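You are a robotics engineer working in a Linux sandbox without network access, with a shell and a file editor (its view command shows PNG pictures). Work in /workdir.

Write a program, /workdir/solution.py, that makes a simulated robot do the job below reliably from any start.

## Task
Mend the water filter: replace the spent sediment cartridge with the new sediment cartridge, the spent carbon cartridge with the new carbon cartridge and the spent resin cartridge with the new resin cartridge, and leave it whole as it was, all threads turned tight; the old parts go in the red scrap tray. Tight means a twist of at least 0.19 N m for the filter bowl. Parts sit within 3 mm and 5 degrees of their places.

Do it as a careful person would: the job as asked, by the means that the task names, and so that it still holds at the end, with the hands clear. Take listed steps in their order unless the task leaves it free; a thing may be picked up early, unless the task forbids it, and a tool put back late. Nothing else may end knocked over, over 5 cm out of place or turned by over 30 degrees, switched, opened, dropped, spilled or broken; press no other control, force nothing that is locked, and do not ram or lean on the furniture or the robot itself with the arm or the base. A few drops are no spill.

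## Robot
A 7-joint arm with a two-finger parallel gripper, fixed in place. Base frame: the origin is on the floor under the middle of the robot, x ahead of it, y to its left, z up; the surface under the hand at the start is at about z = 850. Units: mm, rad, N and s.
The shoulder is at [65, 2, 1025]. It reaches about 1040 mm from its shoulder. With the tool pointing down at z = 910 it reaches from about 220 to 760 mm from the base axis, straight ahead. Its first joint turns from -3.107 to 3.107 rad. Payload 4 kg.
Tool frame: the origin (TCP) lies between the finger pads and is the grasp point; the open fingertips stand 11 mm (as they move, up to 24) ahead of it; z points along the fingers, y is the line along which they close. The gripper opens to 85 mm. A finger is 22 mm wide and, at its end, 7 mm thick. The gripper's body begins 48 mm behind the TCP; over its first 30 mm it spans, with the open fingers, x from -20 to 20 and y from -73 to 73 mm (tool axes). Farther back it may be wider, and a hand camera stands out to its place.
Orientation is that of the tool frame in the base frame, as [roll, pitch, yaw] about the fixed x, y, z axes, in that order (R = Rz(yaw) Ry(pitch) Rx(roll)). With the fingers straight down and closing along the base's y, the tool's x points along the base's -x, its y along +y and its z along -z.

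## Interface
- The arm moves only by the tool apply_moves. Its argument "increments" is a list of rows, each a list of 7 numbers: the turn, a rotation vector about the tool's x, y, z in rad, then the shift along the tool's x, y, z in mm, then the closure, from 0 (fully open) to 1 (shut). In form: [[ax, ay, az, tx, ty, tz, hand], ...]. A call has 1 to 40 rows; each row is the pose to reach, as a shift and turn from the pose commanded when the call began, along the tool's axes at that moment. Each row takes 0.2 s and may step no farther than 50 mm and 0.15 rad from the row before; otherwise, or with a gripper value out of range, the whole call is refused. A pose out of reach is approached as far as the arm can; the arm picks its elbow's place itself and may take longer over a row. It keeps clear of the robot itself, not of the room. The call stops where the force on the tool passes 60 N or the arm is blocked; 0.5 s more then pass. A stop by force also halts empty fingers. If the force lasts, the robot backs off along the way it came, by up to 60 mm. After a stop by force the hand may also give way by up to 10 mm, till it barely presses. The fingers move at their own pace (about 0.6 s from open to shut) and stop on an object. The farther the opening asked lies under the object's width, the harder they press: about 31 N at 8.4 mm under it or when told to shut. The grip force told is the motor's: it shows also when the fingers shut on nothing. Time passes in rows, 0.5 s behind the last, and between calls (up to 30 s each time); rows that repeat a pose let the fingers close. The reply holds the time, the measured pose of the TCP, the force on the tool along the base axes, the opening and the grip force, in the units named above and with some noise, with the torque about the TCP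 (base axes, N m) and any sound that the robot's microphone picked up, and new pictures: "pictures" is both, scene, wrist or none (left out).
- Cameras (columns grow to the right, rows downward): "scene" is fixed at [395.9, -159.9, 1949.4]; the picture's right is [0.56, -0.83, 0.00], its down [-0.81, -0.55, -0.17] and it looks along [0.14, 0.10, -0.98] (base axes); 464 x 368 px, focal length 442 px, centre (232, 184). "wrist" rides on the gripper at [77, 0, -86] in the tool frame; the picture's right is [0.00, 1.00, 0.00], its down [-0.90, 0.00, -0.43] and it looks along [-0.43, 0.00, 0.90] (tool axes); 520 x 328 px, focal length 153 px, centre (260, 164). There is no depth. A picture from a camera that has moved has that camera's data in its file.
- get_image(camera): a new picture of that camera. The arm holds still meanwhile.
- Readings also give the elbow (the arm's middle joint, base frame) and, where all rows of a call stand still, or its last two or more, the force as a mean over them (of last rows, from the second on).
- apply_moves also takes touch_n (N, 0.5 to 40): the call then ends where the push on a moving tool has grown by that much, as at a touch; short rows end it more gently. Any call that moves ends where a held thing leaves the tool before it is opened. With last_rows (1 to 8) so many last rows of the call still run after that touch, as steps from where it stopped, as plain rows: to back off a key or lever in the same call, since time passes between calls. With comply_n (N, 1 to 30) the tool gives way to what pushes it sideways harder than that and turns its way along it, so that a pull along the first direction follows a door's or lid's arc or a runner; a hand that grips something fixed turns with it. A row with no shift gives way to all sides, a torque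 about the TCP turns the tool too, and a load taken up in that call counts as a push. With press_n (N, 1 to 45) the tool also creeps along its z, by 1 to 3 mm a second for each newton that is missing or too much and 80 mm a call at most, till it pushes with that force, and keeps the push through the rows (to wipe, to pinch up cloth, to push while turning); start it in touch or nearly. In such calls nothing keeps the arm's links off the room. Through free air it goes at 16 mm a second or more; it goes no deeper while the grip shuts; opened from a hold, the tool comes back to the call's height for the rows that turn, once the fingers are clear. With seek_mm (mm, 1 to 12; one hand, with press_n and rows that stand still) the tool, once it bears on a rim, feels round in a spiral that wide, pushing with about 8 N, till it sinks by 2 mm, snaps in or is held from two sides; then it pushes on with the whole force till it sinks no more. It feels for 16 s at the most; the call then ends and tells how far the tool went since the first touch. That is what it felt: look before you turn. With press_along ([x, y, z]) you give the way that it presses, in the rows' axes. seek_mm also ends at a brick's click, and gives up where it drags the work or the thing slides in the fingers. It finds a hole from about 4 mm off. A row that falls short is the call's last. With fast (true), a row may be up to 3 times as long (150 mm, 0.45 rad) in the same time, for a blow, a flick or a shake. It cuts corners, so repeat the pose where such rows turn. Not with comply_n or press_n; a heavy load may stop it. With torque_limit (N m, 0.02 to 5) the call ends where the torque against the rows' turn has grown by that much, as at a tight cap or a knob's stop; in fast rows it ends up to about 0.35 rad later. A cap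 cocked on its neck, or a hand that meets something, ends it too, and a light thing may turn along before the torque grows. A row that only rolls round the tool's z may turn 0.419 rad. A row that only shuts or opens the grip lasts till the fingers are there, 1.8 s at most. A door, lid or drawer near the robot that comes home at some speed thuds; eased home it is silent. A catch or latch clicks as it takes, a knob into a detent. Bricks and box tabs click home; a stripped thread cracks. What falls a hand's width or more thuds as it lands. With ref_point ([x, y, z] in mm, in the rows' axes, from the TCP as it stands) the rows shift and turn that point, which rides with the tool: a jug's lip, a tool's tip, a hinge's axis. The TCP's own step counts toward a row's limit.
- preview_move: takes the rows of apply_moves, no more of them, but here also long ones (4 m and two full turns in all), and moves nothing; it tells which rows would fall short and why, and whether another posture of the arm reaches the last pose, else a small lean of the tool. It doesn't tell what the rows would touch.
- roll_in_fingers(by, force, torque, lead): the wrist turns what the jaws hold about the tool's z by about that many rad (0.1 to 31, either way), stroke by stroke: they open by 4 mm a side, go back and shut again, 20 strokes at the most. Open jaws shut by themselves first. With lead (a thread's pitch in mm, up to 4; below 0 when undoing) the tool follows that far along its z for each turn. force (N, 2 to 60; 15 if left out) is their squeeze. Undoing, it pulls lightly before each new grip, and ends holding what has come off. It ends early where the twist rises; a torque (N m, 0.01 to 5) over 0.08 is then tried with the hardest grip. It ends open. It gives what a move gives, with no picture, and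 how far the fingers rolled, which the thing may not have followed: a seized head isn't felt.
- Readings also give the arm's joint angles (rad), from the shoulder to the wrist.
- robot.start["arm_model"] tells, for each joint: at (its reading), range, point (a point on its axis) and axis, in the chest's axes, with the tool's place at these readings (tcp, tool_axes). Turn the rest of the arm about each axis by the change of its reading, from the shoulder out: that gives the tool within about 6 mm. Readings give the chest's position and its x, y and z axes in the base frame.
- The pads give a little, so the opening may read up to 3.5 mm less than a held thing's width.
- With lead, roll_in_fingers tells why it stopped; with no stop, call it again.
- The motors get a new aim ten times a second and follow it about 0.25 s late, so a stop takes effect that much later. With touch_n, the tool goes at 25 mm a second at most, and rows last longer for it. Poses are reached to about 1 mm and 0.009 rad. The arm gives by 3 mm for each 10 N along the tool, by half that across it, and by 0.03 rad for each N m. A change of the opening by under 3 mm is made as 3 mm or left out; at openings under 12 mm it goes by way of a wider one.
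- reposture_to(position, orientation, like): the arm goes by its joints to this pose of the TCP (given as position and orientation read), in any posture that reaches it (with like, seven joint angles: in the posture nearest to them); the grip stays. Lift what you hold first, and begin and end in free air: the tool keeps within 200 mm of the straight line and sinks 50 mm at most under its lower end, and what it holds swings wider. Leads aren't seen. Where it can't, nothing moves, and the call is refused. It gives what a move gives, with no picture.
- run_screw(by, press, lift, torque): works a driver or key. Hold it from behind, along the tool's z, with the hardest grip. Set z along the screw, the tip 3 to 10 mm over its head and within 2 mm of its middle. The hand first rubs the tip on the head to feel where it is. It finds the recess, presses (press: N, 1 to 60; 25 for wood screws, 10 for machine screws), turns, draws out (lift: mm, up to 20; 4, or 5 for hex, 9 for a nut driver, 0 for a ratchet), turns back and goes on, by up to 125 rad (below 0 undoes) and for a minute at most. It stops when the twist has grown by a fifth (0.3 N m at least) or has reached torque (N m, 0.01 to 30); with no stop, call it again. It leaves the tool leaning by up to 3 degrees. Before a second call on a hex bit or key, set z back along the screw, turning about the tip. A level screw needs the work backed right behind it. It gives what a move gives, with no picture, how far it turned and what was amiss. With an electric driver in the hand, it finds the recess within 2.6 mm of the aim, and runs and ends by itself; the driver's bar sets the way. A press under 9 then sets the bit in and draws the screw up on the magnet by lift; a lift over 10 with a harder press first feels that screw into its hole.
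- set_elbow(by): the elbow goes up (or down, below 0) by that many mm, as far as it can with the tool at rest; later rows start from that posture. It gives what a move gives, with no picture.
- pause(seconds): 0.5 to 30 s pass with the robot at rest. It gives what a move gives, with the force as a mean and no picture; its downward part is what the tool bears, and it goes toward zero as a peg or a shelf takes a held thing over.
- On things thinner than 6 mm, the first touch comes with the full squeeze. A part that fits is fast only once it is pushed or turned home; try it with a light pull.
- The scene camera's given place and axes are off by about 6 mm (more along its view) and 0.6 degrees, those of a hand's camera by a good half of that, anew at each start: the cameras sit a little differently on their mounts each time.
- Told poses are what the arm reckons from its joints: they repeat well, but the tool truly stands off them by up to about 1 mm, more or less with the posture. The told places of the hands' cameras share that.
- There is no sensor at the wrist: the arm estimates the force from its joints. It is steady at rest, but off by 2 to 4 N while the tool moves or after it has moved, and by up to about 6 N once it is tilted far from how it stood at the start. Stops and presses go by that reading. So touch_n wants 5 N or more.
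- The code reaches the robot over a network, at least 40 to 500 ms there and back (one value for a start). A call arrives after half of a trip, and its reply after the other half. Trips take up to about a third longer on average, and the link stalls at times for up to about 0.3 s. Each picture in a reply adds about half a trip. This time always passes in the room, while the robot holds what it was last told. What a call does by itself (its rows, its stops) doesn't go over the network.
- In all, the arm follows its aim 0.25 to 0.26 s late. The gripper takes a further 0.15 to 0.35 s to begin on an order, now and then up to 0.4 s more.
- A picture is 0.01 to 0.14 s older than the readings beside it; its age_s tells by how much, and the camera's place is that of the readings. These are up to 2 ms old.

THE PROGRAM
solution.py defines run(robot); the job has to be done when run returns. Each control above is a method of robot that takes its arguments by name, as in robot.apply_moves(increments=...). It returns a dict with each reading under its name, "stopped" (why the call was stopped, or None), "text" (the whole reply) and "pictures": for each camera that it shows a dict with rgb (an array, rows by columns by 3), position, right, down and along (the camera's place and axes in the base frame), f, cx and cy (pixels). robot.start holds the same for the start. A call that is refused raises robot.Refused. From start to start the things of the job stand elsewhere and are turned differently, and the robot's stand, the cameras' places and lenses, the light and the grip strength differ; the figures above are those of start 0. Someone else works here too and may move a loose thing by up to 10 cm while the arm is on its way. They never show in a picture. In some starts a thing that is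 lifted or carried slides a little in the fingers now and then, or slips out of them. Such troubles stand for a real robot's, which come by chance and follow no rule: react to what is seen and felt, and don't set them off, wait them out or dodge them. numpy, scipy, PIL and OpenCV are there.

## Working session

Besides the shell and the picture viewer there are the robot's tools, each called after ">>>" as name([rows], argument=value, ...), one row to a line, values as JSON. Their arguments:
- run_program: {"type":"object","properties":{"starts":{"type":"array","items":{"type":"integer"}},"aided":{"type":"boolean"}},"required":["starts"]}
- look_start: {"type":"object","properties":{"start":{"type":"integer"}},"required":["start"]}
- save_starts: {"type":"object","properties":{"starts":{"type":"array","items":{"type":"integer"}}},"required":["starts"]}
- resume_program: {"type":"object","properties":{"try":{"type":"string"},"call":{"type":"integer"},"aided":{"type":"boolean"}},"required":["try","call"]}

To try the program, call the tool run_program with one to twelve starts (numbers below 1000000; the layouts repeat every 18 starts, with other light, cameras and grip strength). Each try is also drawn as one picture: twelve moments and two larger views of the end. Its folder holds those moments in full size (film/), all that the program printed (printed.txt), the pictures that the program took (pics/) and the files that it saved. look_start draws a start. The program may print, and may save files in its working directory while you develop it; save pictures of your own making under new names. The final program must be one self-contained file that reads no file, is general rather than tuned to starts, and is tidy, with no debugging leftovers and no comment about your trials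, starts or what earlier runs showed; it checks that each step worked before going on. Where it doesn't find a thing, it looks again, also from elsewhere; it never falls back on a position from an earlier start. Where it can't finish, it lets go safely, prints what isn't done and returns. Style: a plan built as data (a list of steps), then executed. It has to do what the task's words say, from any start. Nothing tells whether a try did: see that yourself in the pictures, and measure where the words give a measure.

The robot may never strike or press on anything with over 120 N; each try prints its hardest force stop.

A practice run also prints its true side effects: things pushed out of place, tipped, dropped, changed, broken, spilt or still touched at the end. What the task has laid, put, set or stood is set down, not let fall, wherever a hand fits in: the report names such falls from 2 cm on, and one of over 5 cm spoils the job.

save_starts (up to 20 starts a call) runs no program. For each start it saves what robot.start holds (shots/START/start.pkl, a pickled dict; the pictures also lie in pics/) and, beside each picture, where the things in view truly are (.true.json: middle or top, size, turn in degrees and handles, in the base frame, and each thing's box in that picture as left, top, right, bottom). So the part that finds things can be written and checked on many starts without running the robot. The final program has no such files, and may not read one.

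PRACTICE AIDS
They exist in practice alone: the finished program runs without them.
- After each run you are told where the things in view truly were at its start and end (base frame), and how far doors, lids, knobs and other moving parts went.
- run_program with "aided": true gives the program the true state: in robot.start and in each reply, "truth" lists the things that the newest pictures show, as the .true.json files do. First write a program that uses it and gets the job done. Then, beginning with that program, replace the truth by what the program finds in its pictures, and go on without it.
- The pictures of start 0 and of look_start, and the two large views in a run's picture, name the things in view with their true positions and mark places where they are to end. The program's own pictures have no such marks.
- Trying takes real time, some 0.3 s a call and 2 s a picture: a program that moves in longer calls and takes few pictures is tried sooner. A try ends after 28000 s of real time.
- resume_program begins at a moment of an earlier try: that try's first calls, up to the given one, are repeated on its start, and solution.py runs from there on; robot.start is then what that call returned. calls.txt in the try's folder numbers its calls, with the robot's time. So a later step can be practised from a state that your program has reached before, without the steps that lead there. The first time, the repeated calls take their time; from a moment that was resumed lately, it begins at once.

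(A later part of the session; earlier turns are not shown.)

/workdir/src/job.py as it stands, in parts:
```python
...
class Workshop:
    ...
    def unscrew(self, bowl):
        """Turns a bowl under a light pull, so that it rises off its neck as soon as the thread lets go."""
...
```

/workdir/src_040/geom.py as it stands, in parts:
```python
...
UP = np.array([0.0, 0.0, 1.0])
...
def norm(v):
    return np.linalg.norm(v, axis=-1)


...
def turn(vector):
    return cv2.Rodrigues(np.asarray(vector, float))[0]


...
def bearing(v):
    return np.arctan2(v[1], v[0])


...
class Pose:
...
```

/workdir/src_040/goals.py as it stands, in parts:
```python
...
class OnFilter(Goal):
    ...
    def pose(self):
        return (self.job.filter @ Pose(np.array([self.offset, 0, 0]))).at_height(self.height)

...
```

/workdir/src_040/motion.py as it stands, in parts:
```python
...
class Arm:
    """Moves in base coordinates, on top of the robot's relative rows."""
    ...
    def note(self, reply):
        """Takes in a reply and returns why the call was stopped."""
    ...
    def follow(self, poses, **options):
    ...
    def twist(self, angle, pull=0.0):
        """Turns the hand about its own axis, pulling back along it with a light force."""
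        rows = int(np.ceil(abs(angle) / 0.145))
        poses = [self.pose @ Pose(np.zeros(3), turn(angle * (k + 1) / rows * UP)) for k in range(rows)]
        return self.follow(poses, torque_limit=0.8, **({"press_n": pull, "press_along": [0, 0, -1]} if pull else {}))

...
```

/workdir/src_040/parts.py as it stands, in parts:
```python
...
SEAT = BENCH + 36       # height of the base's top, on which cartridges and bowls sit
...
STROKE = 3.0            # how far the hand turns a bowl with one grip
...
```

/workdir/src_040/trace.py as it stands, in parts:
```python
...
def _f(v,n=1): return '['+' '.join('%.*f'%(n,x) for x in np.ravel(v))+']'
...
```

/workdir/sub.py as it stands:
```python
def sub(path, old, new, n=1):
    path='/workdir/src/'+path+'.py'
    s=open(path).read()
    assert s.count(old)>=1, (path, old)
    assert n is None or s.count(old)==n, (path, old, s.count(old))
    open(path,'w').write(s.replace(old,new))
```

```bash
cd /workdir && awk '/unscrew the sediment/{f=1} f' runs/041_start264/log.txt | grep -v "view\|measure" | sed 's/ q\[.*\] */ /; s/{.centre.: //; s/.yaw.://; s/.tilt.://' | awk '{ if ($2=="BASE") printf "  ->%s %s %s %s %s", $3,$4,$5,$6,$7; else printf "\n%s", substr($0,1,150)}' | head -90
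```

```text
  77.2 step ===== unscrew the sediment bowl and stand it aside @42
  80.7 arm #43 [458.6 -31.4 1179.5] z[0.25 -0.02 -0.97] o85.2 F[0 -0 0] M0.11 
  84.8 arm #46 [657.4 -47.4 1080.1] z[-0.00 -0.00 -1.00] o85.2 F[-1 1 1] M0.06 
  84.8 filter 0.93 217 [682.1 -49.7 885.9] h49.5 chg [-0.2 -0.2 -0.1] ['[0.1 0.3]']
  89.6 arm #48 [731.4 11.7 1083.5] z[0.16 0.00 -0.99] o68.4 F[-0 -0 -0] M0.12 
  93.5 arm #50 [734.1 13.1 1029.0] z[0.08 0.00 -1.00] o68.4 F[-2 -0 2] M0.17 
  95.5 arm #52 [733.0 12.8 1027.1] z[0.08 0.00 -1.00] o68.4 F[-1 -0 1] M0.05 
  98.4 arm #53 [735.6 12.7 978.6] z[-0.00 0.01 -1.00] o68.4 F[-1 -1 1] M0.20 
 100.4 arm #55 [735.8 12.1 977.7] z[0.00 -0.00 -1.00] o68.4 F[-1 0 -0] M0.03 
 102.4 arm #56 [735.7 12.1 977.5] z[0.00 -0.00 -1.00] o49.2 F[-0 0 -0] M0.03 
 103.9 arm #57 [736.1 12.3 977.7] z[0.00 -0.00 -1.00] o49.2 F[-2 -2 -1] M0.01   ->[682.0, -50.0, 876.0], -130.0, 0}
 106.0 arm #59 [736.4 12.3 977.8] z[0.00 0.00 -1.00] o49.2 F[-3 1 -1] M0.04   ->[682.0, -50.0, 876.0], -130.0, 0}
 108.2 arm #61 [736.5 12.7 978.1] z[0.00 0.00 -1.00] o49.2 F[4 3 -4] M0.07   ->[682.0, -50.0, 876.0], -130.0, 0}
 110.4 arm #63 [736.6 13.2 978.4] z[0.00 0.00 -1.00] o49.2 F[1 2 -4] M0.10   ->[682.0, -50.0, 876.0], -130.0, 0}
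 112.7 arm #65 [736.4 13.5 978.6] z[0.00 0.00 -1.00] o49.2 F[2 2 -6] M0.09   ->[682.0, -50.0, 876.0], -130.0, 0}
 115.0 arm #67 [735.9 14.0 978.7] z[-0.00 0.00 -1.00] o49.2 F[1 4 -6] M0.05   ->[682.0, -50.0, 876.0], -130.0, 0}
 117.2 arm #69 [735.6 14.1 978.9] z[-0.00 0.00 -1.00] o49.2 F[-3 2 -4] M-0.08   ->[682.0, -50.0, 876.0], -130.0, 0}
 119.7 arm #71 [735.6 14.0 979.0] z[-0.00 0.00 -1.00] o68.0 F[-1 0 0] M-0.03 
 123.6 arm #72 [735.7 10.8 981.0] z[0.00 -0.00 -1.00] o68.0 F[0 1 -0] M0.07 
 126.6 arm #73 [736.0 12.3 979.1] z[0.01 -0.00 -1.00] o68.0 F[0 1 -0] M0.10 
 128.7 arm #74 [735.7 12.2 979.4] z[0.01 -0.00 -1.00] o49.6 F[-1 1 -0] M0.23 
 130.2 arm #75 [735.9 12.0 979.8] z[0.01 0.00 -1.00] o49.6 F[-2 2 -9] M0.04   ->[682.0, -50.0, 876.0], -130.0, 0}
 132.4 arm #77 [736.1 12.2 980.0] z[0.01 0.00 -1.00] o49.6 F[1 0 -4] M0.13   ->[682.0, -50.0, 876.0], -130.0, 0}
 134.6 arm #79 [736.3 12.9 980.2] z[0.01 0.01 -1.00] o49.6 F[4 1 -8] M0.09   ->[682.0, -50.0, 876.0], -130.0, 0}
 136.8 arm #81 [736.4 13.2 980.4] z[0.00 0.01 -1.00] o49.6 F[3 2 -5] M0.06   ->[682.0, -50.0, 876.0], -130.0, 0}
 138.9 arm #83 [736.3 13.4 980.6] z[0.00 0.01 -1.00] o49.6 F[2 3 -4] M0.22   ->[682.0, -50.0, 876.0], -130.0, 0}
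 141.1 arm #85 [736.0 13.6 980.8] z[-0.00 0.01 -1.00] o49.6 F[4 4 -4] M0.05   ->[682.0, -50.0, 876.0], -130.0, 0}
 143.3 arm #87 [735.5 14.0 980.9] z[-0.01 0.01 -1.00] o49.6 F[3 3 -4] M0.21   ->[682.0, -50.0, 876.0], -130.0, 0}
 145.9 arm #89 [735.6 14.0 981.2] z[-0.00 0.01 -1.00] o68.4 F[-0 0 -1] M0.15 
 149.8 arm #90 [735.8 11.1 983.2] z[0.01 -0.01 -1.00] o68.4 F[-1 0 0] M0.14 
 152.7 arm #91 [736.0 12.5 980.3] z[0.01 -0.00 -1.00] o68.4 F[-0 0 -0] M0.04 
 154.9 arm #92 [735.2 12.5 980.7] z[0.01 -0.00 -1.00] o49.9 F[0 1 -0] M0.06 
 156.5 arm #93 [735.5 12.5 980.9] z[0.01 0.00 -1.00] o49.9 F[-3 -1 -8] M0.05   ->[682.0, -50.0, 876.0], -130.0, 0}
 158.7 arm #95 [735.7 12.7 981.1] z[0.01 0.00 -1.00] o49.9 F[-2 0 -4] M-0.09   ->[682.0, -50.0, 876.0], -130.0, 0}
 160.8 arm #97 [736.1 12.9 981.1] z[0.00 0.01 -1.00] o49.9 F[3 1 -5] M-0.03   ->[682.0, -50.0, 876.0], -130.0, 0}
 163.0 arm #99 [736.1 13.1 981.3] z[0.00 0.01 -1.00] o49.9 F[4 3 -6] M0.12   ->[682.0, -50.0, 876.0], -130.0, 0}
 165.2 arm #101 [736.0 13.4 981.5] z[0.00 0.01 -1.00] o49.9 F[3 2 -5] M0.05   ->[682.0, -50.0, 876.0], -130.0, 0}
 167.4 arm #103 [735.9 13.4 981.7] z[-0.00 0.01 -1.00] o49.9 F[1 3 -3] M-0.05   ->[682.0, -50.0, 876.0], -130.0, 0}
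 169.5 arm #105 [735.7 13.5 981.9] z[-0.01 0.01 -1.00] o49.9 F[2 4 -4] M-0.05   ->[682.0, -50.0, 876.0], -130.0, 0}
 172.5 arm #107 [735.8 13.5 982.1] z[-0.01 0.01 -1.00] o68.0 F[-1 1 1] M-0.03 
 176.4 arm #108 [735.3 11.2 984.0] z[0.02 -0.00 -1.00] o68.0 F[-0 0 -2] M0.09 
 179.3 arm #109 [735.8 11.6 981.8] z[0.01 -0.00 -1.00] o68.0 F[-0 0 0] M0.08 
 181.6 arm #110 [735.3 11.5 981.9] z[0.00 -0.00 -1.00] o49.6 F[-4 0 1] M-0.02 
 183.1 arm #111 [735.9 11.7 982.1] z[0.00 -0.00 -1.00] o49.6 F[-4 -0 -8] M0.16   ->[682.0, -50.0, 876.0], -130.0, 0}
 185.3 arm #113 [736.6 12.2 982.4] z[0.01 -0.00 -1.00] o49.6 F[-4 2 -4] M0.04   ->[682.0, -50.0, 876.0], -130.0, 0}
 187.5 arm #115 [736.9 12.7 982.6] z[0.01 0.00 -1.00] o49.6 F[-1 1 -5] M0.11   ->[682.0, -50.0, 876.0], -130.0, 0}
 189.8 arm #117 [736.9 13.2 982.8] z[0.00 0.00 -1.00] o49.6 F[-2 2 -3] M0.11   ->[682.0, -50.0, 876.0], -130.0, 0}
 192.1 arm #119 [736.6 13.9 983.0] z[0.00 0.01 -1.00] o49.6 F[-4 0 -5] M0.03   ->[682.0, -50.0, 876.0], -130.0, 0}
 194.2 arm #121 [736.1 14.3 983.2] z[-0.00 0.01 -1.00] o49.6 F[1 2 -5] M0.03   ->[682.0, -50.0, 876.0], -130.0, 0}
 196.4 arm #123 [735.5 14.4 983.3] z[-0.00 0.01 -1.00] o49.6 F[1 2 -3] M0.06   ->[682.0, -50.0, 876.0], -130.0, 0}
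 199.3 arm #125 [735.6 14.4 983.5] z[-0.00 0.01 -1.00] o68.8 F[-0 -1 1] M0.11 
 203.2 arm #126 [736.0 10.6 984.9] z[0.01 -0.01 -1.00] o68.8 F[-1 1 -1] M0.29 
 206.2 arm #127 [735.8 12.3 983.2] z[0.00 -0.00 -1.00] o68.8 F[-1 0 -2] M0.01 
 208.2 arm #128 [735.5 12.3 983.0] z[0.01 -0.00 -1.00] o48.8 F[-1 0 -2] M0.11 
 209.8 arm #129 [735.9 12.4 983.2] z[0.00 0.00 -1.00] o48.8 F[-3 -1 -5] M-0.01   ->[682.0, -50.0, 876.0], -130.0, 0}
 211.9 arm #131 [736.1 12.6 983.4] z[0.00 0.00 -1.00] o48.8 F[1 -1 -6] M0.22   ->[682.0, -50.0, 876.0], -130.0, 0}
 214.1 arm #133 [736.3 12.7 983.6] z[0.00 0.01 -1.00] o48.8 F[2 2 -5] M0.11   ->[682.0, -50.0, 876.0], -130.0, 0}
 216.3 arm #135 [736.3 13.0 983.8] z[0.00 0.01 -1.00] o48.8 F[0 3 -3] M0.02   ->[682.0, -50.0, 876.0], -130.0, 0}
 218.4 arm #137 [736.0 13.5 983.8] z[0.00 0.01 -1.00] o48.8 F[2 3 -5] M-0.04   ->[682.0, -50.0, 876.0], -130.0, 0}
 220.6 arm #139 [735.7 13.7 984.0] z[-0.00 0.01 -1.00] o48.8 F[2 4 -5] M-0.09   ->[682.0, -50.0, 876.0], -130.0, 0}
 222.8 arm #141 [735.3 13.6 984.4] z[-0.00 0.00 -1.00] o48.8 F[3 1 -2] M0.09   ->[682.0, -50.0, 876.0], -130.0, 0}
 225.8 arm #143 [735.4 13.6 984.6] z[-0.00 0.00 -1.00] o67.6 F[0 -1 -1] M0.18 
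 229.7 arm #144 [735.6 11.9 984.5] z[0.01 -0.00 -1.00] o67.6 F[-2 -1 -1] M0.04 
 232.6 arm #145 [736.3 11.1 985.2] z[0.01 0.01 -1.00] o67.6 F[0 0 -0] M-0.06 
 233.9 arm #146 [735.5 11.9 984.8] z[0.00 -0.00 -1.00] o68.0 F[-1 1 -1] M-0.14 
 236.3 arm #147 [735.5 11.8 984.4] z[0.00 -0.00 -1.00] o49.6 F[-1 1 -0] M-0.14 
 237.9 arm #148 [736.2 11.9 984.8] z[0.00 -0.00 -1.00] o49.6 F[-3 1 -8] M0.16   ->[682.0, -50.0, 876.0], -130.0, 0}
 240.1 arm #150 [736.4 12.4 985.0] z[-0.00 -0.00 -1.00] o49.6 F[6 -1 -2] M-0.04   ->[682.0, -50.0, 876.0], -130.0, 0}  ->[681.0, -49.0, 876.0], -129.0, 0}  ->[679.0, -48.0, 876.0], -128.0, 0}  ->[682.0, -55.0, 876.0], -124.0, 0}  ->[689.0, -61.0, 876.0], -118.0, 0}  ->[693.0, -64.0, 876.0], -114.0, 0}
 252.7 arm #162 [736.7 12.4 985.2] z[-0.01 -0.00 -1.00] o68.0 F[0 -0 -0] M0.20 
 256.2 arm #163 [734.7 11.8 985.3] z[0.00 0.00 -1.00] o68.0 F[-0 1 -0] M0.11 
 257.5 arm #164 [735.5 12.3 985.4] z[0.00 0.00 -1.00] o68.4 F[-3 0 -0] M0.07 
 259.7 arm #165 [731.0 10.8 988.8] z[-0.01 -0.01 -1.00] o49.6 F[-13 -3 6] M0.01 
 261.3 arm #166 [736.8 10.9 994.6] z[0.01 -0.01 -1.00] o49.6 F[-0 -2 1] M0.10   ->[725.0, -73.0, 876.0], -98.0, 0}
 263.4 arm #168 [736.0 12.5 997.7] z[0.01 -0.01 -1.00] o49.6 F[0 -1 -1] M0.16   ->[725.0, -73.0, 876.0], -98.0, 0}
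 263.4 hold sediment bowl 0.67 54 chg [-0.0 -0.1 -3.7] hold [-0.9 0.1 95.7] ax[0.009 -0.000 -1.000]  ERR[-1.1 1.5 -2.7] tilt1
 266.6 arm #171 [731.4 12.5 1015.2] z[0.06 -0.00 -1.00] o49.6 F[1 0 -2] M0.06 
 269.5 arm #172 [723.0 12.3 1084.0] z[0.14 0.00 -0.99] o49.6 F[-0 0 -1] M0.16 
 272.7 arm #173 [569.4 54.4 1109.6] z[0.01 -0.01 -1.00] o49.6 F[0 1 -2] M0.25 
 272.7 hold sediment bowl 0.85 69 chg [0.0 -0.4 -0.9] hold [-0.9 0.5 96.6] ax[0.009 0.000 -1.000]  ERR[-1.5 -0.4 -2.7] tilt1
 272.7 place sediment bowl [570.0 54.0 850.0] h6.0 OnBench
 274.7 arm #175 [569.7 54.2 1111.6] z[0.01 0.00 -1.00] o49.6 F[-2 -1 -2] M0.03 
 277.0 arm #176 [570.2 54.4 968.9] z[0.01 0.00 -1.00] o49.6 F[0 -1 -1] M0.09 
 277.0 hold sediment bowl 0.84 68 chg [-0.0 0.1 -0.0] hold [-0.9 0.5 96.6] ax[0.009 -0.000 -1.000]  ERR[-0.8 0.0 -2.4] tilt1
 279.0 arm #178 [570.2 54.4 969.0] z[0.01 0.00 -1.00] o49.6 F[0 -1 -1] M0.10 
 282.7 arm #179 [569.3 53.6 944.7] z[0.01 0.00 -1.00] o49.6 F[-1 -1 -1] M0.19 stopped in row 14: the force on the tool changed by as much as was asked
 282.7 hold sediment bowl 0.85 69 chg [0.0 -0.1 -0.2] hold [-0.9 0.5 96.7] ax[0.009 0.000 -1.000]  ERR[-1.7 0.1 -2.7] tilt1
 282.7 lower sediment bowl [-0.7 -0.8 -2.0] True
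 282.7 hold sediment bowl 0.84 68 chg [0.0 -0.0 -0.0] hold [-0.9 0.6 96.7] ax[0.009 0.000 -1.000]  ERR[-1.7 0.1 -2.7] tilt0
 285.5 arm #182 [569.4 53.6 944.7] z[0.01 0.00 -1.00] o63.6 F[-1 -1 -2] M0.18 
```

```bash
cd /workdir && awk '$1>=236 && $1<=264' runs/041_start264/log.txt | cut -c1-330; for r in 318 336 12; do echo == $r; grep -n "arm #" runs/041_start$r/log.txt | awk -F: '{print $2 $3}' | grep -B8 -A1 -m1 " 10[0-9][0-9].[0-9]\] z.* o49\| 99[0-9].[0-9]\] z.* o49" | cut -c1-200; done
```

```text
 236.3 arm #147 [735.5 11.8 984.4] z[0.00 -0.00 -1.00] o49.6 F[-1 1 -0] M-0.14 q[0.05 1.06 0.21 0.31 -0.18 1.77 -1.47]  
 237.9 arm #148 [736.2 11.9 984.8] z[0.00 -0.00 -1.00] o49.6 F[-3 1 -8] M0.16 q[0.04 1.06 0.17 0.31 -0.14 1.78 -1.04]  
 237.9 BASE {'centre': [682.0, -50.0, 876.0], 'yaw': -130.0, 'tilt': 0}
 240.1 arm #150 [736.4 12.4 985.0] z[-0.00 -0.00 -1.00] o49.6 F[6 -1 -2] M-0.04 q[0.03 1.07 0.13 0.28 -0.11 1.79 -0.62]  
 240.1 BASE {'centre': [682.0, -50.0, 876.0], 'yaw': -130.0, 'tilt': 0}
 242.1 arm #152 [735.2 13.3 985.0] z[0.00 -0.01 -1.00] o49.9 F[0 2 1] M0.18 q[0.04 1.06 0.12 0.30 -0.10 1.78 -0.55] stopped in row 3: the torque grew by the amount asked; the commanded pose is now the measured one 
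 242.1 BASE {'centre': [681.0, -49.0, 876.0], 'yaw': -129.0, 'tilt': 0}
 244.2 arm #154 [735.1 14.2 985.1] z[-0.01 -0.01 -1.00] o49.6 F[-2 2 -2] M0.10 q[0.04 1.08 0.11 0.26 -0.09 1.81 -0.45] stopped in row 3: the torque grew by the amount asked; the commanded pose is now the measured one 
 244.2 BASE {'centre': [679.0, -48.0, 876.0], 'yaw': -128.0, 'tilt': 0}
 246.3 arm #156 [735.7 12.1 985.0] z[0.00 0.00 -1.00] o48.8 F[-4 -1 -3] M-0.07 q[0.03 1.06 0.08 0.31 -0.08 1.77 -0.21] stopped in row 3: the torque grew by the amount asked; the commanded pose is now the measured one 
 246.3 BASE {'centre': [682.0, -55.0, 876.0], 'yaw': -124.0, 'tilt': 0}
 248.4 arm #158 [736.4 11.2 985.2] z[0.00 0.00 -1.00] o49.2 F[0 -3 -1] M0.17 q[0.02 1.07 0.07 0.28 -0.07 1.79 -0.08] stopped in row 3: the torque grew by the amount asked; the commanded pose is now the measured one 
 248.4 BASE {'centre': [689.0, -61.0, 876.0], 'yaw': -118.0, 'tilt': 0}
 250.5 arm #160 [735.6 12.1 985.1] z[-0.01 -0.00 -1.00] o49.2 F[-2 -2 -2] M0.11 q[0.02 1.08 0.07 0.25 -0.06 1.81 0.05] stopped in row 3: the torque grew by the amount asked; the commanded pose is now the measured one 
 250.5 BASE {'centre': [693.0, -64.0, 876.0], 'yaw': -114.0, 'tilt': 0}
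 252.7 arm #162 [736.7 12.4 985.2] z[-0.01 -0.00 -1.00] o68.0 F[0 -0 -0] M0.20 q[0.02 1.09 0.07 0.23 -0.06 1.82 0.04]  
 256.2 arm #163 [734.7 11.8 985.3] z[0.00 0.00 -1.00] o68.0 F[-0 1 -0] M0.11 q[0.04 1.04 0.19 0.33 -0.17 1.76 -1.47]  
 257.5 arm #164 [735.5 12.3 985.4] z[0.00 0.00 -1.00] o68.4 F[-3 0 -0] M0.07 q[0.04 1.06 0.19 0.31 -0.17 1.77 -1.47]  
 259.7 arm #165 [731.0 10.8 988.8] z[-0.01 -0.01 -1.00] o49.6 F[-13 -3 6] M0.01 q[0.04 1.05 0.20 0.31 -0.17 1.79 -1.47]  
 261.3 arm #166 [736.8 10.9 994.6] z[0.01 -0.01 -1.00] o49.6 F[-0 -2 1] M0.10 q[0.04 1.07 0.16 0.25 -0.14 1.81 -1.06]  
 261.3 BASE {'centre': [725.0, -73.0, 876.0], 'yaw': -98.0, 'tilt': 0}
 263.4 arm #168 [736.0 12.5 997.7] z[0.01 -0.01 -1.00] o49.6 F[0 -1 -1] M0.16 q[0.03 1.07 0.13 0.23 -0.11 1.83 -0.63]  
 263.4 BASE {'centre': [725.0, -73.0, 876.0], 'yaw': -98.0, 'tilt': 0}
 263.4 view MOVED water filter base [682 -50 876] [43 -23 0] 0
 263.4 view MOVED spent sediment cartridge [736 13 932] [1 -4 0] 0
 263.4 view MOVED spent carbon cartridge [682 -50 932] [44 -23 0] 0
 263.4 view MOVED spent resin cartridge [629 -112 932] [85 -42 0] 0
 263.4 view #170 wrist pic 27
 263.4 hold sediment bowl 0.67 54 chg [-0.0 -0.1 -3.7] hold [-0.9 0.1 95.7] ax[0.009 -0.000 -1.000]  ERR[-1.1 1.5 -2.7] tilt1
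== 318
 187.4 arm #139 [736.2 15.0 984.7] z[-0.00 -0.00 -1.00] o48.8 F[-1 4 -2] M0.05 q[0.01 1.07 -0.05 0.28 0.05 1.79 1.07]  
 189.0 arm #141 [736.4 14.9 984.9] z[0.00 -0.00 -1.00] o48.8 F[-2 2 -4] M0.15 q[0.01 1.07 -0.09 0.28 0.08 1.79 1.49]  
 192.0 arm #143 [736.4 15.0 985.0] z[0.00 -0.00 -1.00] o68.0 F[0 -1 3] M0.13 q[0.01 1.07 -0.09 0.28 0.08 1.79 1.49]  
 195.8 arm #144 [735.0 12.7 986.7] z[0.01 0.01 -1.00] o68.0 F[0 -1 1] M0.09 q[0.02 1.05 0.08 0.32 -0.08 1.76 -0.37]  
 198.4 arm #145 [735.9 13.4 985.0] z[0.00 0.01 -1.00] o68.0 F[0 1 3] M0.06 q[0.04 1.06 0.18 0.31 -0.17 1.77 -1.47]  
 200.4 arm #146 [736.3 13.4 984.7] z[0.00 0.01 -1.00] o49.6 F[0 1 2] M0.07 q[0.04 1.06 0.18 0.31 -0.17 1.77 -1.47]  
 201.7 arm #147 [736.5 13.5 984.8] z[0.00 0.01 -1.00] o49.6 F[2 1 -12] M0.06 q[0.04 1.06 0.15 0.30 -0.14 1.78 -1.05]  
 203.4 arm #149 [735.9 13.5 988.0] z[0.00 0.00 -1.00] o49.6 F[0 3 -1] M0.05 q[0.03 1.06 0.11 0.28 -0.10 1.79 -0.62]  
 204.9 arm #151 [735.7 13.2 994.9] z[0.00 0.00 -1.00] o49.6 F[-0 1 -1] M0.13 q[0.02 1.08 0.08 0.23 -0.07 1.83 -0.20]  
 207.3 arm #154 [731.3 13.7 1010.4] z[0.05 0.00 -1.00] o49.6 F[0 -1 0] M0.17 q[0.03 0.97 0.07 0.42 -0.07 1.71 -0.19]  
== 336
 238.1 arm #139 [738.0 13.0 984.4] z[0.00 0.00 -1.00] o48.8 F[2 2 -11] M-0.12 q[0.02 1.08 0.06 0.26 -0.05 1.80 1.08]  
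 240.5 arm #141 [737.0 13.7 984.4] z[-0.00 0.00 -1.00] o48.8 F[3 2 -5] M-0.11 q[0.02 1.07 0.02 0.27 -0.02 1.79 1.50]  
 244.5 arm #143 [737.1 13.7 984.5] z[-0.00 0.00 -1.00] o68.4 F[2 -1 -0] M-0.05 q[0.02 1.07 0.02 0.27 -0.02 1.79 1.50]  
 248.4 arm #144 [734.8 12.5 983.3] z[-0.01 0.00 -1.00] o68.0 F[2 -0 1] M-0.09 q[0.04 1.07 0.17 0.28 -0.15 1.80 -0.35]  
 251.4 arm #145 [736.2 12.1 985.1] z[-0.00 0.00 -1.00] o68.4 F[1 -0 0] M0.04 q[0.05 1.07 0.25 0.27 -0.23 1.80 -1.46]  
 253.7 arm #146 [736.9 12.1 985.2] z[0.00 0.00 -1.00] o49.6 F[6 0 -1] M0.09 q[0.05 1.07 0.25 0.29 -0.23 1.79 -1.46]  
 255.4 arm #147 [737.3 12.5 985.4] z[0.00 0.00 -1.00] o49.6 F[7 -1 -3] M-0.12 q[0.04 1.07 0.21 0.27 -0.19 1.80 -1.04]  
 257.8 arm #149 [736.6 12.8 988.4] z[0.00 0.00 -1.00] o49.6 F[1 -0 -1] M-0.01 q[0.04 1.07 0.18 0.28 -0.16 1.80 -0.62]  
 260.2 arm #151 [736.5 12.9 993.8] z[-0.00 -0.00 -1.00] o49.6 F[1 1 -0] M-0.09 q[0.03 1.10 0.15 0.19 -0.13 1.85 -0.20]  
 263.8 arm #154 [731.4 12.2 1010.3] z[0.05 -0.00 -1.00] o49.6 F[2 1 -1] M-0.21 q[0.05 0.96 0.15 0.43 -0.12 1.70 -0.18]  
== 12
 202.9 arm #139 [736.6 13.8 985.1] z[-0.00 -0.00 -1.00] o48.7 F[4 2 -4] M0.03 q[0.01 1.08 -0.04 0.26 0.03 1.80 1.06]  
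 204.8 arm #141 [736.8 13.6 985.4] z[-0.00 0.00 -1.00] o48.7 F[-1 3 -5] M-0.03 q[0.01 1.09 -0.07 0.24 0.06 1.82 1.49]  
 207.1 arm #143 [736.6 13.7 986.1] z[-0.00 -0.00 -1.00] o67.9 F[1 0 0] M0.12 q[0.01 1.08 -0.07 0.25 0.06 1.81 1.49]  
 211.3 arm #144 [734.4 11.4 983.1] z[-0.01 -0.00 -1.00] o67.9 F[-0 -1 -0] M-0.01 q[0.03 1.07 0.09 0.27 -0.08 1.80 -0.49]  
 213.9 arm #145 [736.0 12.2 984.8] z[-0.01 0.00 -1.00] o67.9 F[0 1 -0] M0.01 q[0.03 1.09 0.16 0.23 -0.14 1.83 -1.48]  
 216.2 arm #146 [736.4 12.2 985.3] z[-0.01 0.00 -1.00] o49.9 F[5 1 -0] M-0.02 q[0.03 1.09 0.16 0.24 -0.14 1.82 -1.48]  
 217.8 arm #147 [737.7 12.1 985.6] z[-0.01 -0.00 -1.00] o49.9 F[-0 2 -11] M-0.01 q[0.03 1.10 0.13 0.21 -0.12 1.84 -1.06]  
 219.7 arm #149 [736.3 12.0 987.7] z[-0.00 0.01 -1.00] o49.9 F[1 -0 -1] M0.03 q[0.02 1.09 0.09 0.23 -0.09 1.83 -0.63]  
 221.5 arm #151 [735.9 12.2 991.5] z[-0.01 0.00 -1.00] o49.9 F[-0 -0 -1] M-0.02 q[0.02 1.11 0.07 0.17 -0.07 1.87 -0.21]  
 224.3 arm #154 [731.1 11.9 1008.7] z[0.04 0.00 -1.00] o49.9 F[0 1 -2] M-0.09 q[0.03 0.98 0.07 0.39 -0.06 1.73 -0.20]  
```

```bash
cd /workdir
sed -n 146,156p runs/041_start264/calls.txt
cat > src/jam.py <<'E'
def _show(arm,tag,s=''):
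    r=arm.reply
    t=arm.robot.get_image(camera='wrist').get('truth',[])
    base=[(x['centre'],x['yaw'],x['tilt']) for x in t if x['name']=='water filter base']
    bowl=sorted([(x['centre'],x['yaw'],x['tilt']) for x in t if x['name']=='filter bowl'],key=lambda b:norm(np.array(b[0])[:2]-arm.pose.p[:2]))[:1]
    print(tag,_f(arm.pose.p),'h%.1f'%np.degrees(bearing(arm.pose.R[:,0])),'F'+_f(r['contact_force'],0),'M'+_f(r['moment'],2),(s or '')[:40],base,bowl)
def _pull(arm,n,rows=4):
    return arm.follow([arm.pose]*rows,press_n=n,press_along=[0,0,-1])
def _run(robot):
    arm=Arm(robot); arm.note(robot.pause(seconds=0.5)); arm.closure=1.0
    _show(arm,'begin')
    for k in range(4):
        _show(arm,'pull5',_pull(arm,5))
        if arm.pose.p[2]>992: return
    _show(arm,'pull8',_pull(arm,8))
    if arm.pose.p[2]>992: return
    for k in range(3):
        _show(arm,'back',arm.twist(0.06,pull=5))
        _show(arm,'pull5',_pull(arm,5))
        if arm.pose.p[2]>992: return
E
python3 build.py jam
```

```text
146 233.9 s apply_moves
147 236.3 s apply_moves
148 237.9 s apply_moves
149 238.3 s get_image
150 240.1 s apply_moves
151 240.5 s get_image
152 242.1 s apply_moves
153 242.5 s get_image
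154 244.2 s apply_moves
155 244.6 s get_image
156 246.3 s apply_moves
2079 lines
```

>>> resume_program(try="041_start264", call=153, aided=true)

```text
start 264: the program ran to its end; ended at 250 s after 6 calls; force stops 0; side effects: wfilter bowl is still touched; picture: runs/042_start264/film.png
truly, at the start (base frame, mm): water filter base middle [682.0, -50.0, 876.0], turned -130.0 degrees; new sediment cartridge middle [593.0, 203.0, 896.0], turned -36.0 degrees; new carbon cartridge middle [587.0, 323.0, 896.0], turned 63.0 degrees; new resin cartridge middle [765.0, 188.0, 896.0], turned 22.0 degrees; steady bar middle [682.0, -50.0, 995.0], turned -130.0 degrees; filter bowl middle [736.0, 13.0, 943.0], turned -130.0 degrees; filter bowl middle [682.0, -50.0, 943.0], turned -130.0 degrees; filter bowl middle [629.0, -112.0, 943.0], turned -130.0 degrees; spent sediment cartridge middle [736.0, 13.0, 932.0], turned -130.0 degrees; spent carbon cartridge middle [682.0, -50.0, 932.0], turned -130.0 degrees; spent resin cartridge middle [629.0, -112.0, 932.0], turned -130.0 degrees; red scrap tray top [675.0, -316.0, 854.0], turned -99.0 degrees; toilet roll middle [385.0, 40.0, 900.0], turned -77.0 degrees; empty shampoo bottle middle [485.0, -140.0, 907.0], turned -93.0 degrees; guest soap middle [385.0, 240.0, 862.0], turned -88.0 degrees
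truly, at the end (base frame, mm): water filter base middle [681.0, -49.0, 876.0], turned -129.0 degrees; new sediment cartridge middle [593.0, 203.0, 896.0], turned -36.0 degrees; new carbon cartridge middle [587.0, 323.0, 896.0], turned 63.0 degrees; new resin cartridge middle [765.0, 188.0, 896.0], turned 22.0 degrees; steady bar middle [492.0, -306.0, 858.0], turned -130.0 degrees; filter bowl middle [733.0, 14.0, 960.0], turned 59.0 degrees; filter bowl middle [681.0, -49.0, 943.0], turned -129.0 degrees; filter bowl middle [629.0, -112.0, 943.0], turned -129.0 degrees; spent sediment cartridge middle [733.0, 14.0, 932.0], turned -129.0 degrees; spent carbon cartridge middle [681.0, -49.0, 932.0], turned -129.0 degrees; spent resin cartridge middle [629.0, -112.0, 932.0], turned -129.0 degrees; red scrap tray top [675.0, -316.0, 854.0], turned -99.0 degrees; nail lamp start button middle [867.0, -51.0, 958.0], slid to -0.0 (shut 0.0, open 3.0); nail lamp middle [900.0, -15.0, 903.0], turned -90.0 degrees; battery charger middle [895.0, 185.0, 869.0], turned -90.0 degrees; nail lamp cord middle [1005.0, 62.0, 878.0]
truly, parts that move: nail lamp start button slides from 0 (shut) to 3 (open) mm: -0 at the start, -0 to -0 on the way, -0 at the end
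begin [735.2 13.3 985.0] h-31.7 F[0 3 2] M[-0.37 -0.08 0.23]  [([681.0, -49.0, 876.0], -129.0, 0)] [([733.0, 15.0, 950.0], 59.0, 0)]
pull5 [735.0 12.9 989.3] h-31.8 F[0 -0 -3] M[-0.04 0.12 0.07]  [([681.0, -49.0, 876.0], -129.0, 0)] [([733.0, 14.0, 955.0], 59.0, 0)]
pull5 [735.7 12.9 995.3] h-31.8 F[0 1 -2] M[-0.18 0.09 0.12]  [([681.0, -49.0, 876.0], -129.0, 0)] [([733.0, 14.0, 960.0], 59.0, 0)]
```

```bash
cd /workdir
python3 - <<'E'
from sub import sub
sub('motion','''    def twist(self, angle, pull=0.0):
        """Turns the hand about its own axis, pulling back along it with a light force."""
        rows = int(np.ceil(abs(angle) / 0.145))
        poses = [self.pose @ Pose(np.zeros(3), turn(angle * (k + 1) / rows * UP)) for k in range(rows)]
        return self.follow(poses, torque_limit=0.8, **({"press_n": pull, "press_along": [0, 0, -1]} if pull else {}))
''','''    def twist(self, angle, limit, **options):
        """Turns the hand about its own axis; returns whether it was stopped, as by a torque over `limit`."""
        rows = int(np.ceil(abs(angle) / 0.145))
        poses = [self.pose @ Pose(np.zeros(3), turn(angle * (k + 1) / rows * UP)) for k in range(rows)]
        return bool(self.follow(poses, torque_limit=limit, **options))

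    def pull(self):
        self.follow([self.pose] * 6, **LIGHT_PULL)
''')
sub('motion','''SPARE = 14.0                        # stretch that the arm keeps in hand where it can
''','''SPARE = 14.0                        # stretch that the arm keeps in hand where it can
LIGHT_PULL = {"press_n": 5, "press_along": [0, 0, -1]}
''')
sub('job','''                tight = stroke == 0 and piece < pieces // 3 and seat.p[2] < SEAT + 3
                self.arm.twist(-STROKE / pieces, pull=0 if tight else 5)
''','''                if stroke == 0 and piece < pieces // 3 and seat.p[2] < SEAT + 3:
                    self.arm.twist(-STROKE / pieces, limit=BREAKAWAY)
                elif self.arm.twist(-STROKE / pieces, limit=BINDING, **LIGHT_PULL):
                    self.arm.pull()     # off its thread, a bowl may bind on the neck and drag the filter round
''')
sub('parts','''TIGHT = 0.5             # N m
''','''TIGHT = 0.5             # N m
BREAKAWAY = 0.8         # N m, the most that is used to loosen a bowl
BINDING = 0.35          # N m, more than it takes to turn a loosened bowl
''')
E
grep -n "twist(" src/*.py | grep -v "^src/jam\|^src/watch"; sed -n 108,132p runs/040_start318/calls.txt | tr '\n' ';'
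cat > src/jam.py <<'E'
def _show(arm,tag,s=''):
    r=arm.reply
    t=arm.robot.get_image(camera='wrist').get('truth',[])
    base=[(x['centre'],x['yaw'],x['tilt']) for x in t if x['name']=='water filter base']
    bowl=sorted([(x['centre'],x['yaw'],x['tilt']) for x in t if x['name']=='filter bowl'],key=lambda b:norm(np.array(b[0])[:2]-arm.pose.p[:2]))[:1]
    print(tag,_f(arm.pose.p),'o%.0f h%.1f'%(arm.opening,np.degrees(bearing(arm.pose.R[:,0]))),'F'+_f(r['contact_force'],0),'M%.2f'%r['moment'][2],s,base,bowl)
def _run(robot):
    arm=Arm(robot); arm.note(robot.pause(seconds=0.5)); arm.closure=1.0
    _show(arm,'begin'); z=arm.pose.p[2]
    for k in range(6):
        s=arm.twist(-STROKE/7,limit=BINDING,**LIGHT_PULL); _show(arm,'twist',s)
        if s: arm.pull(); _show(arm,'pull')
        if arm.pose.p[2]>z+6: return
E
python3 build.py jam
```

```text
src/job.py:459:                    self.arm.twist(-STROKE / pieces, limit=BREAKAWAY)
src/job.py:460:                elif self.arm.twist(-STROKE / pieces, limit=BINDING, **LIGHT_PULL):
src/motion.py:191:    def twist(self, angle, limit, **options):
108 181.8 s apply_moves;109 185.5 s apply_moves;110 188.2 s apply_moves;111 190.2 s apply_moves;112 191.5 s apply_moves;113 192.8 s apply_moves;114 194.0 s apply_moves;115 195.4 s apply_moves;116 196.9 s apply_moves;117 198.6 s apply_moves;118 199.6 s apply_moves;119 200.9 s apply_moves;120 204.8 s apply_moves;121 206.6 s apply_moves;122 208.0 s apply_moves;123 209.3 s apply_moves;124 209.5 s get_image;125 211.3 s apply_moves;126 214.0 s apply_moves;127 217.9 s apply_moves;128 218.1 s get_image;129 219.3 s apply_moves;130 221.5 s apply_moves;131 221.7 s get_image;132 222.9 s apply_moves;2080 lines
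```

>>> resume_program(try="041_start264", call=151, aided=true)

```text
start 264: the program ran to its end; ended at 252 s after 10 calls; force stops 0; side effects: wfilter bowl is still touched; picture: runs/043_start264/film.png
truly, at the start (base frame, mm): water filter base middle [682.0, -50.0, 876.0], turned -130.0 degrees; new sediment cartridge middle [593.0, 203.0, 896.0], turned -36.0 degrees; new carbon cartridge middle [587.0, 323.0, 896.0], turned 63.0 degrees; new resin cartridge middle [765.0, 188.0, 896.0], turned 22.0 degrees; steady bar middle [682.0, -50.0, 995.0], turned -130.0 degrees; filter bowl middle [736.0, 13.0, 943.0], turned -130.0 degrees; filter bowl middle [682.0, -50.0, 943.0], turned -130.0 degrees; filter bowl middle [629.0, -112.0, 943.0], turned -130.0 degrees; spent sediment cartridge middle [736.0, 13.0, 932.0], turned -130.0 degrees; spent carbon cartridge middle [682.0, -50.0, 932.0], turned -130.0 degrees; spent resin cartridge middle [629.0, -112.0, 932.0], turned -130.0 degrees; red scrap tray top [675.0, -316.0, 854.0], turned -99.0 degrees; toilet roll middle [385.0, 40.0, 900.0], turned -77.0 degrees; empty shampoo bottle middle [485.0, -140.0, 907.0], turned -93.0 degrees; guest soap middle [385.0, 240.0, 862.0], turned -88.0 degrees
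truly, at the end (base frame, mm): water filter base middle [680.0, -49.0, 876.0], turned -129.0 degrees; new carbon cartridge middle [587.0, 323.0, 896.0], turned 63.0 degrees; new resin cartridge middle [765.0, 188.0, 896.0], turned 22.0 degrees; steady bar middle [492.0, -306.0, 858.0], turned -130.0 degrees; filter bowl middle [731.0, 14.0, 956.0], turned 60.0 degrees; filter bowl middle [680.0, -49.0, 943.0], turned -129.0 degrees; filter bowl middle [629.0, -112.0, 943.0], turned -129.0 degrees; spent sediment cartridge middle [732.0, 15.0, 932.0], turned -129.0 degrees; spent carbon cartridge middle [680.0, -49.0, 932.0], turned -129.0 degrees; spent resin cartridge middle [629.0, -112.0, 932.0], turned -129.0 degrees; red scrap tray top [675.0, -316.0, 854.0], turned -99.0 degrees; nail lamp start button middle [867.0, -51.0, 958.0], slid to -0.0 (shut 0.0, open 3.0); nail lamp middle [900.0, -15.0, 903.0], turned -90.0 degrees; battery charger middle [895.0, 185.0, 869.0], turned -90.0 degrees; nail lamp cord middle [1005.0, 62.0, 878.0]; battery charger cord middle [1004.0, 96.0, 888.0]
truly, parts that move: nail lamp start button slides from 0 (shut) to 3 (open) mm: -0 at the start, -0 to -0 on the way, -0 at the end
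begin [736.3 12.5 985.0] o50 h-35.8 F[5 -1 -2] M-0.03  [([682.0, -50.0, 876.0], -130.0, 0)] [([735.0, 13.0, 950.0], 61.0, 0)]
twist [735.1 13.2 985.1] o50 h-32.8 F[-3 1 -3] M0.12 True [([681.0, -49.0, 876.0], -129.0, 0)] [([733.0, 14.0, 950.0], 57.0, 0)]
pull [735.1 13.2 985.1] o50 h-32.8 F[-3 1 -4] M0.13  [([681.0, -49.0, 876.0], -129.0, 0)] [([733.0, 14.0, 950.0], 57.0, 0)]
twist [735.9 13.3 984.9] o50 h-25.2 F[3 2 -1] M0.02 True [([680.0, -49.0, 876.0], -129.0, 0)] [([731.0, 15.0, 950.0], 60.0, 0)]
pull [735.6 12.5 991.1] o50 h-25.1 F[0 -1 0] M-0.09  [([680.0, -49.0, 876.0], -129.0, 0)] [([731.0, 14.0, 956.0], 60.0, 0)]
```

>>> resume_program(try="040_start318", call=112, aided=true)

```text
start 318: the program ran to its end; ended at 202 s after 12 calls; force stops 0; side effects: wfilter bowl is still touched; picture: runs/044_start318/film.png
truly, at the start (base frame, mm): water filter base middle [682.0, -50.0, 876.0], turned -130.0 degrees; new sediment cartridge middle [593.0, 203.0, 896.0], turned -36.0 degrees; new carbon cartridge middle [587.0, 323.0, 896.0], turned 63.0 degrees; new resin cartridge middle [765.0, 188.0, 896.0], turned 22.0 degrees; steady bar middle [682.0, -50.0, 995.0], turned -130.0 degrees; filter bowl middle [736.0, 13.0, 943.0], turned -130.0 degrees; filter bowl middle [682.0, -50.0, 943.0], turned -130.0 degrees; filter bowl middle [629.0, -112.0, 943.0], turned -130.0 degrees; spent sediment cartridge middle [736.0, 13.0, 932.0], turned -130.0 degrees; spent carbon cartridge middle [682.0, -50.0, 932.0], turned -130.0 degrees; spent resin cartridge middle [629.0, -112.0, 932.0], turned -130.0 degrees; red scrap tray top [675.0, -316.0, 854.0], turned -99.0 degrees; empty shampoo bottle middle [485.0, -140.0, 907.0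], turned -93.0 degrees; toilet roll middle [385.0, 40.0, 900.0], turned -77.0 degrees
truly, at the end (base frame, mm): water filter base middle [682.0, -49.0, 876.0], turned -130.0 degrees; new sediment cartridge middle [593.0, 203.0, 896.0], turned -36.0 degrees; new carbon cartridge middle [587.0, 323.0, 896.0], turned 63.0 degrees; new resin cartridge middle [765.0, 188.0, 896.0], turned 22.0 degrees; steady bar middle [487.0, 203.0, 858.0], turned -96.0 degrees; filter bowl middle [732.0, 16.0, 966.0], turned 59.0 degrees; filter bowl middle [682.0, -49.0, 943.0], turned -130.0 degrees; filter bowl middle [629.0, -112.0, 943.0], turned -130.0 degrees; spent sediment cartridge middle [734.0, 15.0, 932.0], turned -130.0 degrees; spent carbon cartridge middle [682.0, -49.0, 932.0], turned -130.0 degrees; spent resin cartridge middle [629.0, -112.0, 932.0], turned -130.0 degrees; red scrap tray top [675.0, -316.0, 854.0], turned -99.0 degrees; nail lamp start button middle [867.0, -51.0, 958.0], slid to -0.0 (shut 0.0, open 3.0); nail lamp middle [900.0, -15.0, 903.0], turned -90.0 degrees; battery charger middle [895.0, 185.0, 869.0], turned -90.0 degrees; battery charger cord middle [1004.0, 96.0, 888.0]
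truly, parts that move: nail lamp start button slides from 0 (shut) to 3 (open) mm: -0 at the start, -0 to -0 on the way, -0 at the end
begin [737.1 14.1 985.9] o50 h-60.3 F[-0 0 -10] M0.05  [([684.0, -50.0, 876.0], -131.0, 0)] [([738.0, 12.0, 950.0], 34.0, 0)]
twist [736.3 13.6 987.4] o50 h-35.6 F[0 0 0] M0.08 False [([684.0, -50.0, 876.0], -131.0, 0)] [([737.0, 12.0, 950.0], 59.0, 0)]
twist [734.5 15.2 986.0] o50 h-32.4 F[-1 1 1] M0.08 True [([681.0, -49.0, 876.0], -129.0, 0)] [([734.0, 15.0, 950.0], 56.0, 0)]
pull [735.3 14.9 986.1] o50 h-32.4 F[-3 2 -5] M0.06  [([682.0, -49.0, 876.0], -130.0, 0)] [([734.0, 14.0, 950.0], 56.0, 0)]
twist [735.9 13.9 986.6] o50 h-24.4 F[-1 1 -1] M0.11 True [([682.0, -49.0, 876.0], -130.0, 0)] [([734.0, 14.0, 950.0], 60.0, 1)]
pull [735.3 13.5 1001.4] o50 h-24.2 F[-1 1 0] M0.04  [([682.0, -49.0, 876.0], -130.0, 0)] [([732.0, 16.0, 965.0], 59.0, 3)]
```

```bash
cd /workdir
python3 build.py final && cp solution.py final_045.py && rm -rf src_045 && cp -r src src_045 && diff final_040.py solution.py; grep -c "trace\|pickle\|open(" solution.py; awk 'length>120' solution.py | wc -l
```

```text
1983 lines
532a533
> LIGHT_PULL = {"press_n": 5, "press_along": [0, 0, -1]}
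715,716c716,717
<     def twist(self, angle, pull=0.0):
<         """Turns the hand about its own axis, pulling back along it with a light force."""
---
>     def twist(self, angle, limit, **options):
>         """Turns the hand about its own axis; returns whether it was stopped, as by a torque over `limit`."""
719c720,723
<         return self.follow(poses, torque_limit=0.8, **({"press_n": pull, "press_along": [0, 0, -1]} if pull else {}))
---
>         return bool(self.follow(poses, torque_limit=limit, **options))
> 
>     def pull(self):
>         self.follow([self.pose] * 6, **LIGHT_PULL)
883a888,889
> BREAKAWAY = 0.8         # N m, the most that is used to loosen a bowl
> BINDING = 0.35          # N m, more than it takes to turn a loosened bowl
1644,1645c1650,1653
<                 tight = stroke == 0 and piece < pieces // 3 and seat.p[2] < SEAT + 3
<                 self.arm.twist(-STROKE / pieces, pull=0 if tight else 5)
---
>                 if stroke == 0 and piece < pieces // 3 and seat.p[2] < SEAT + 3:
>                     self.arm.twist(-STROKE / pieces, limit=BREAKAWAY)
>                 elif self.arm.twist(-STROKE / pieces, limit=BINDING, **LIGHT_PULL):
>                     self.arm.pull()     # off its thread, a bowl may bind on the neck and drag the filter round
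0
0
```

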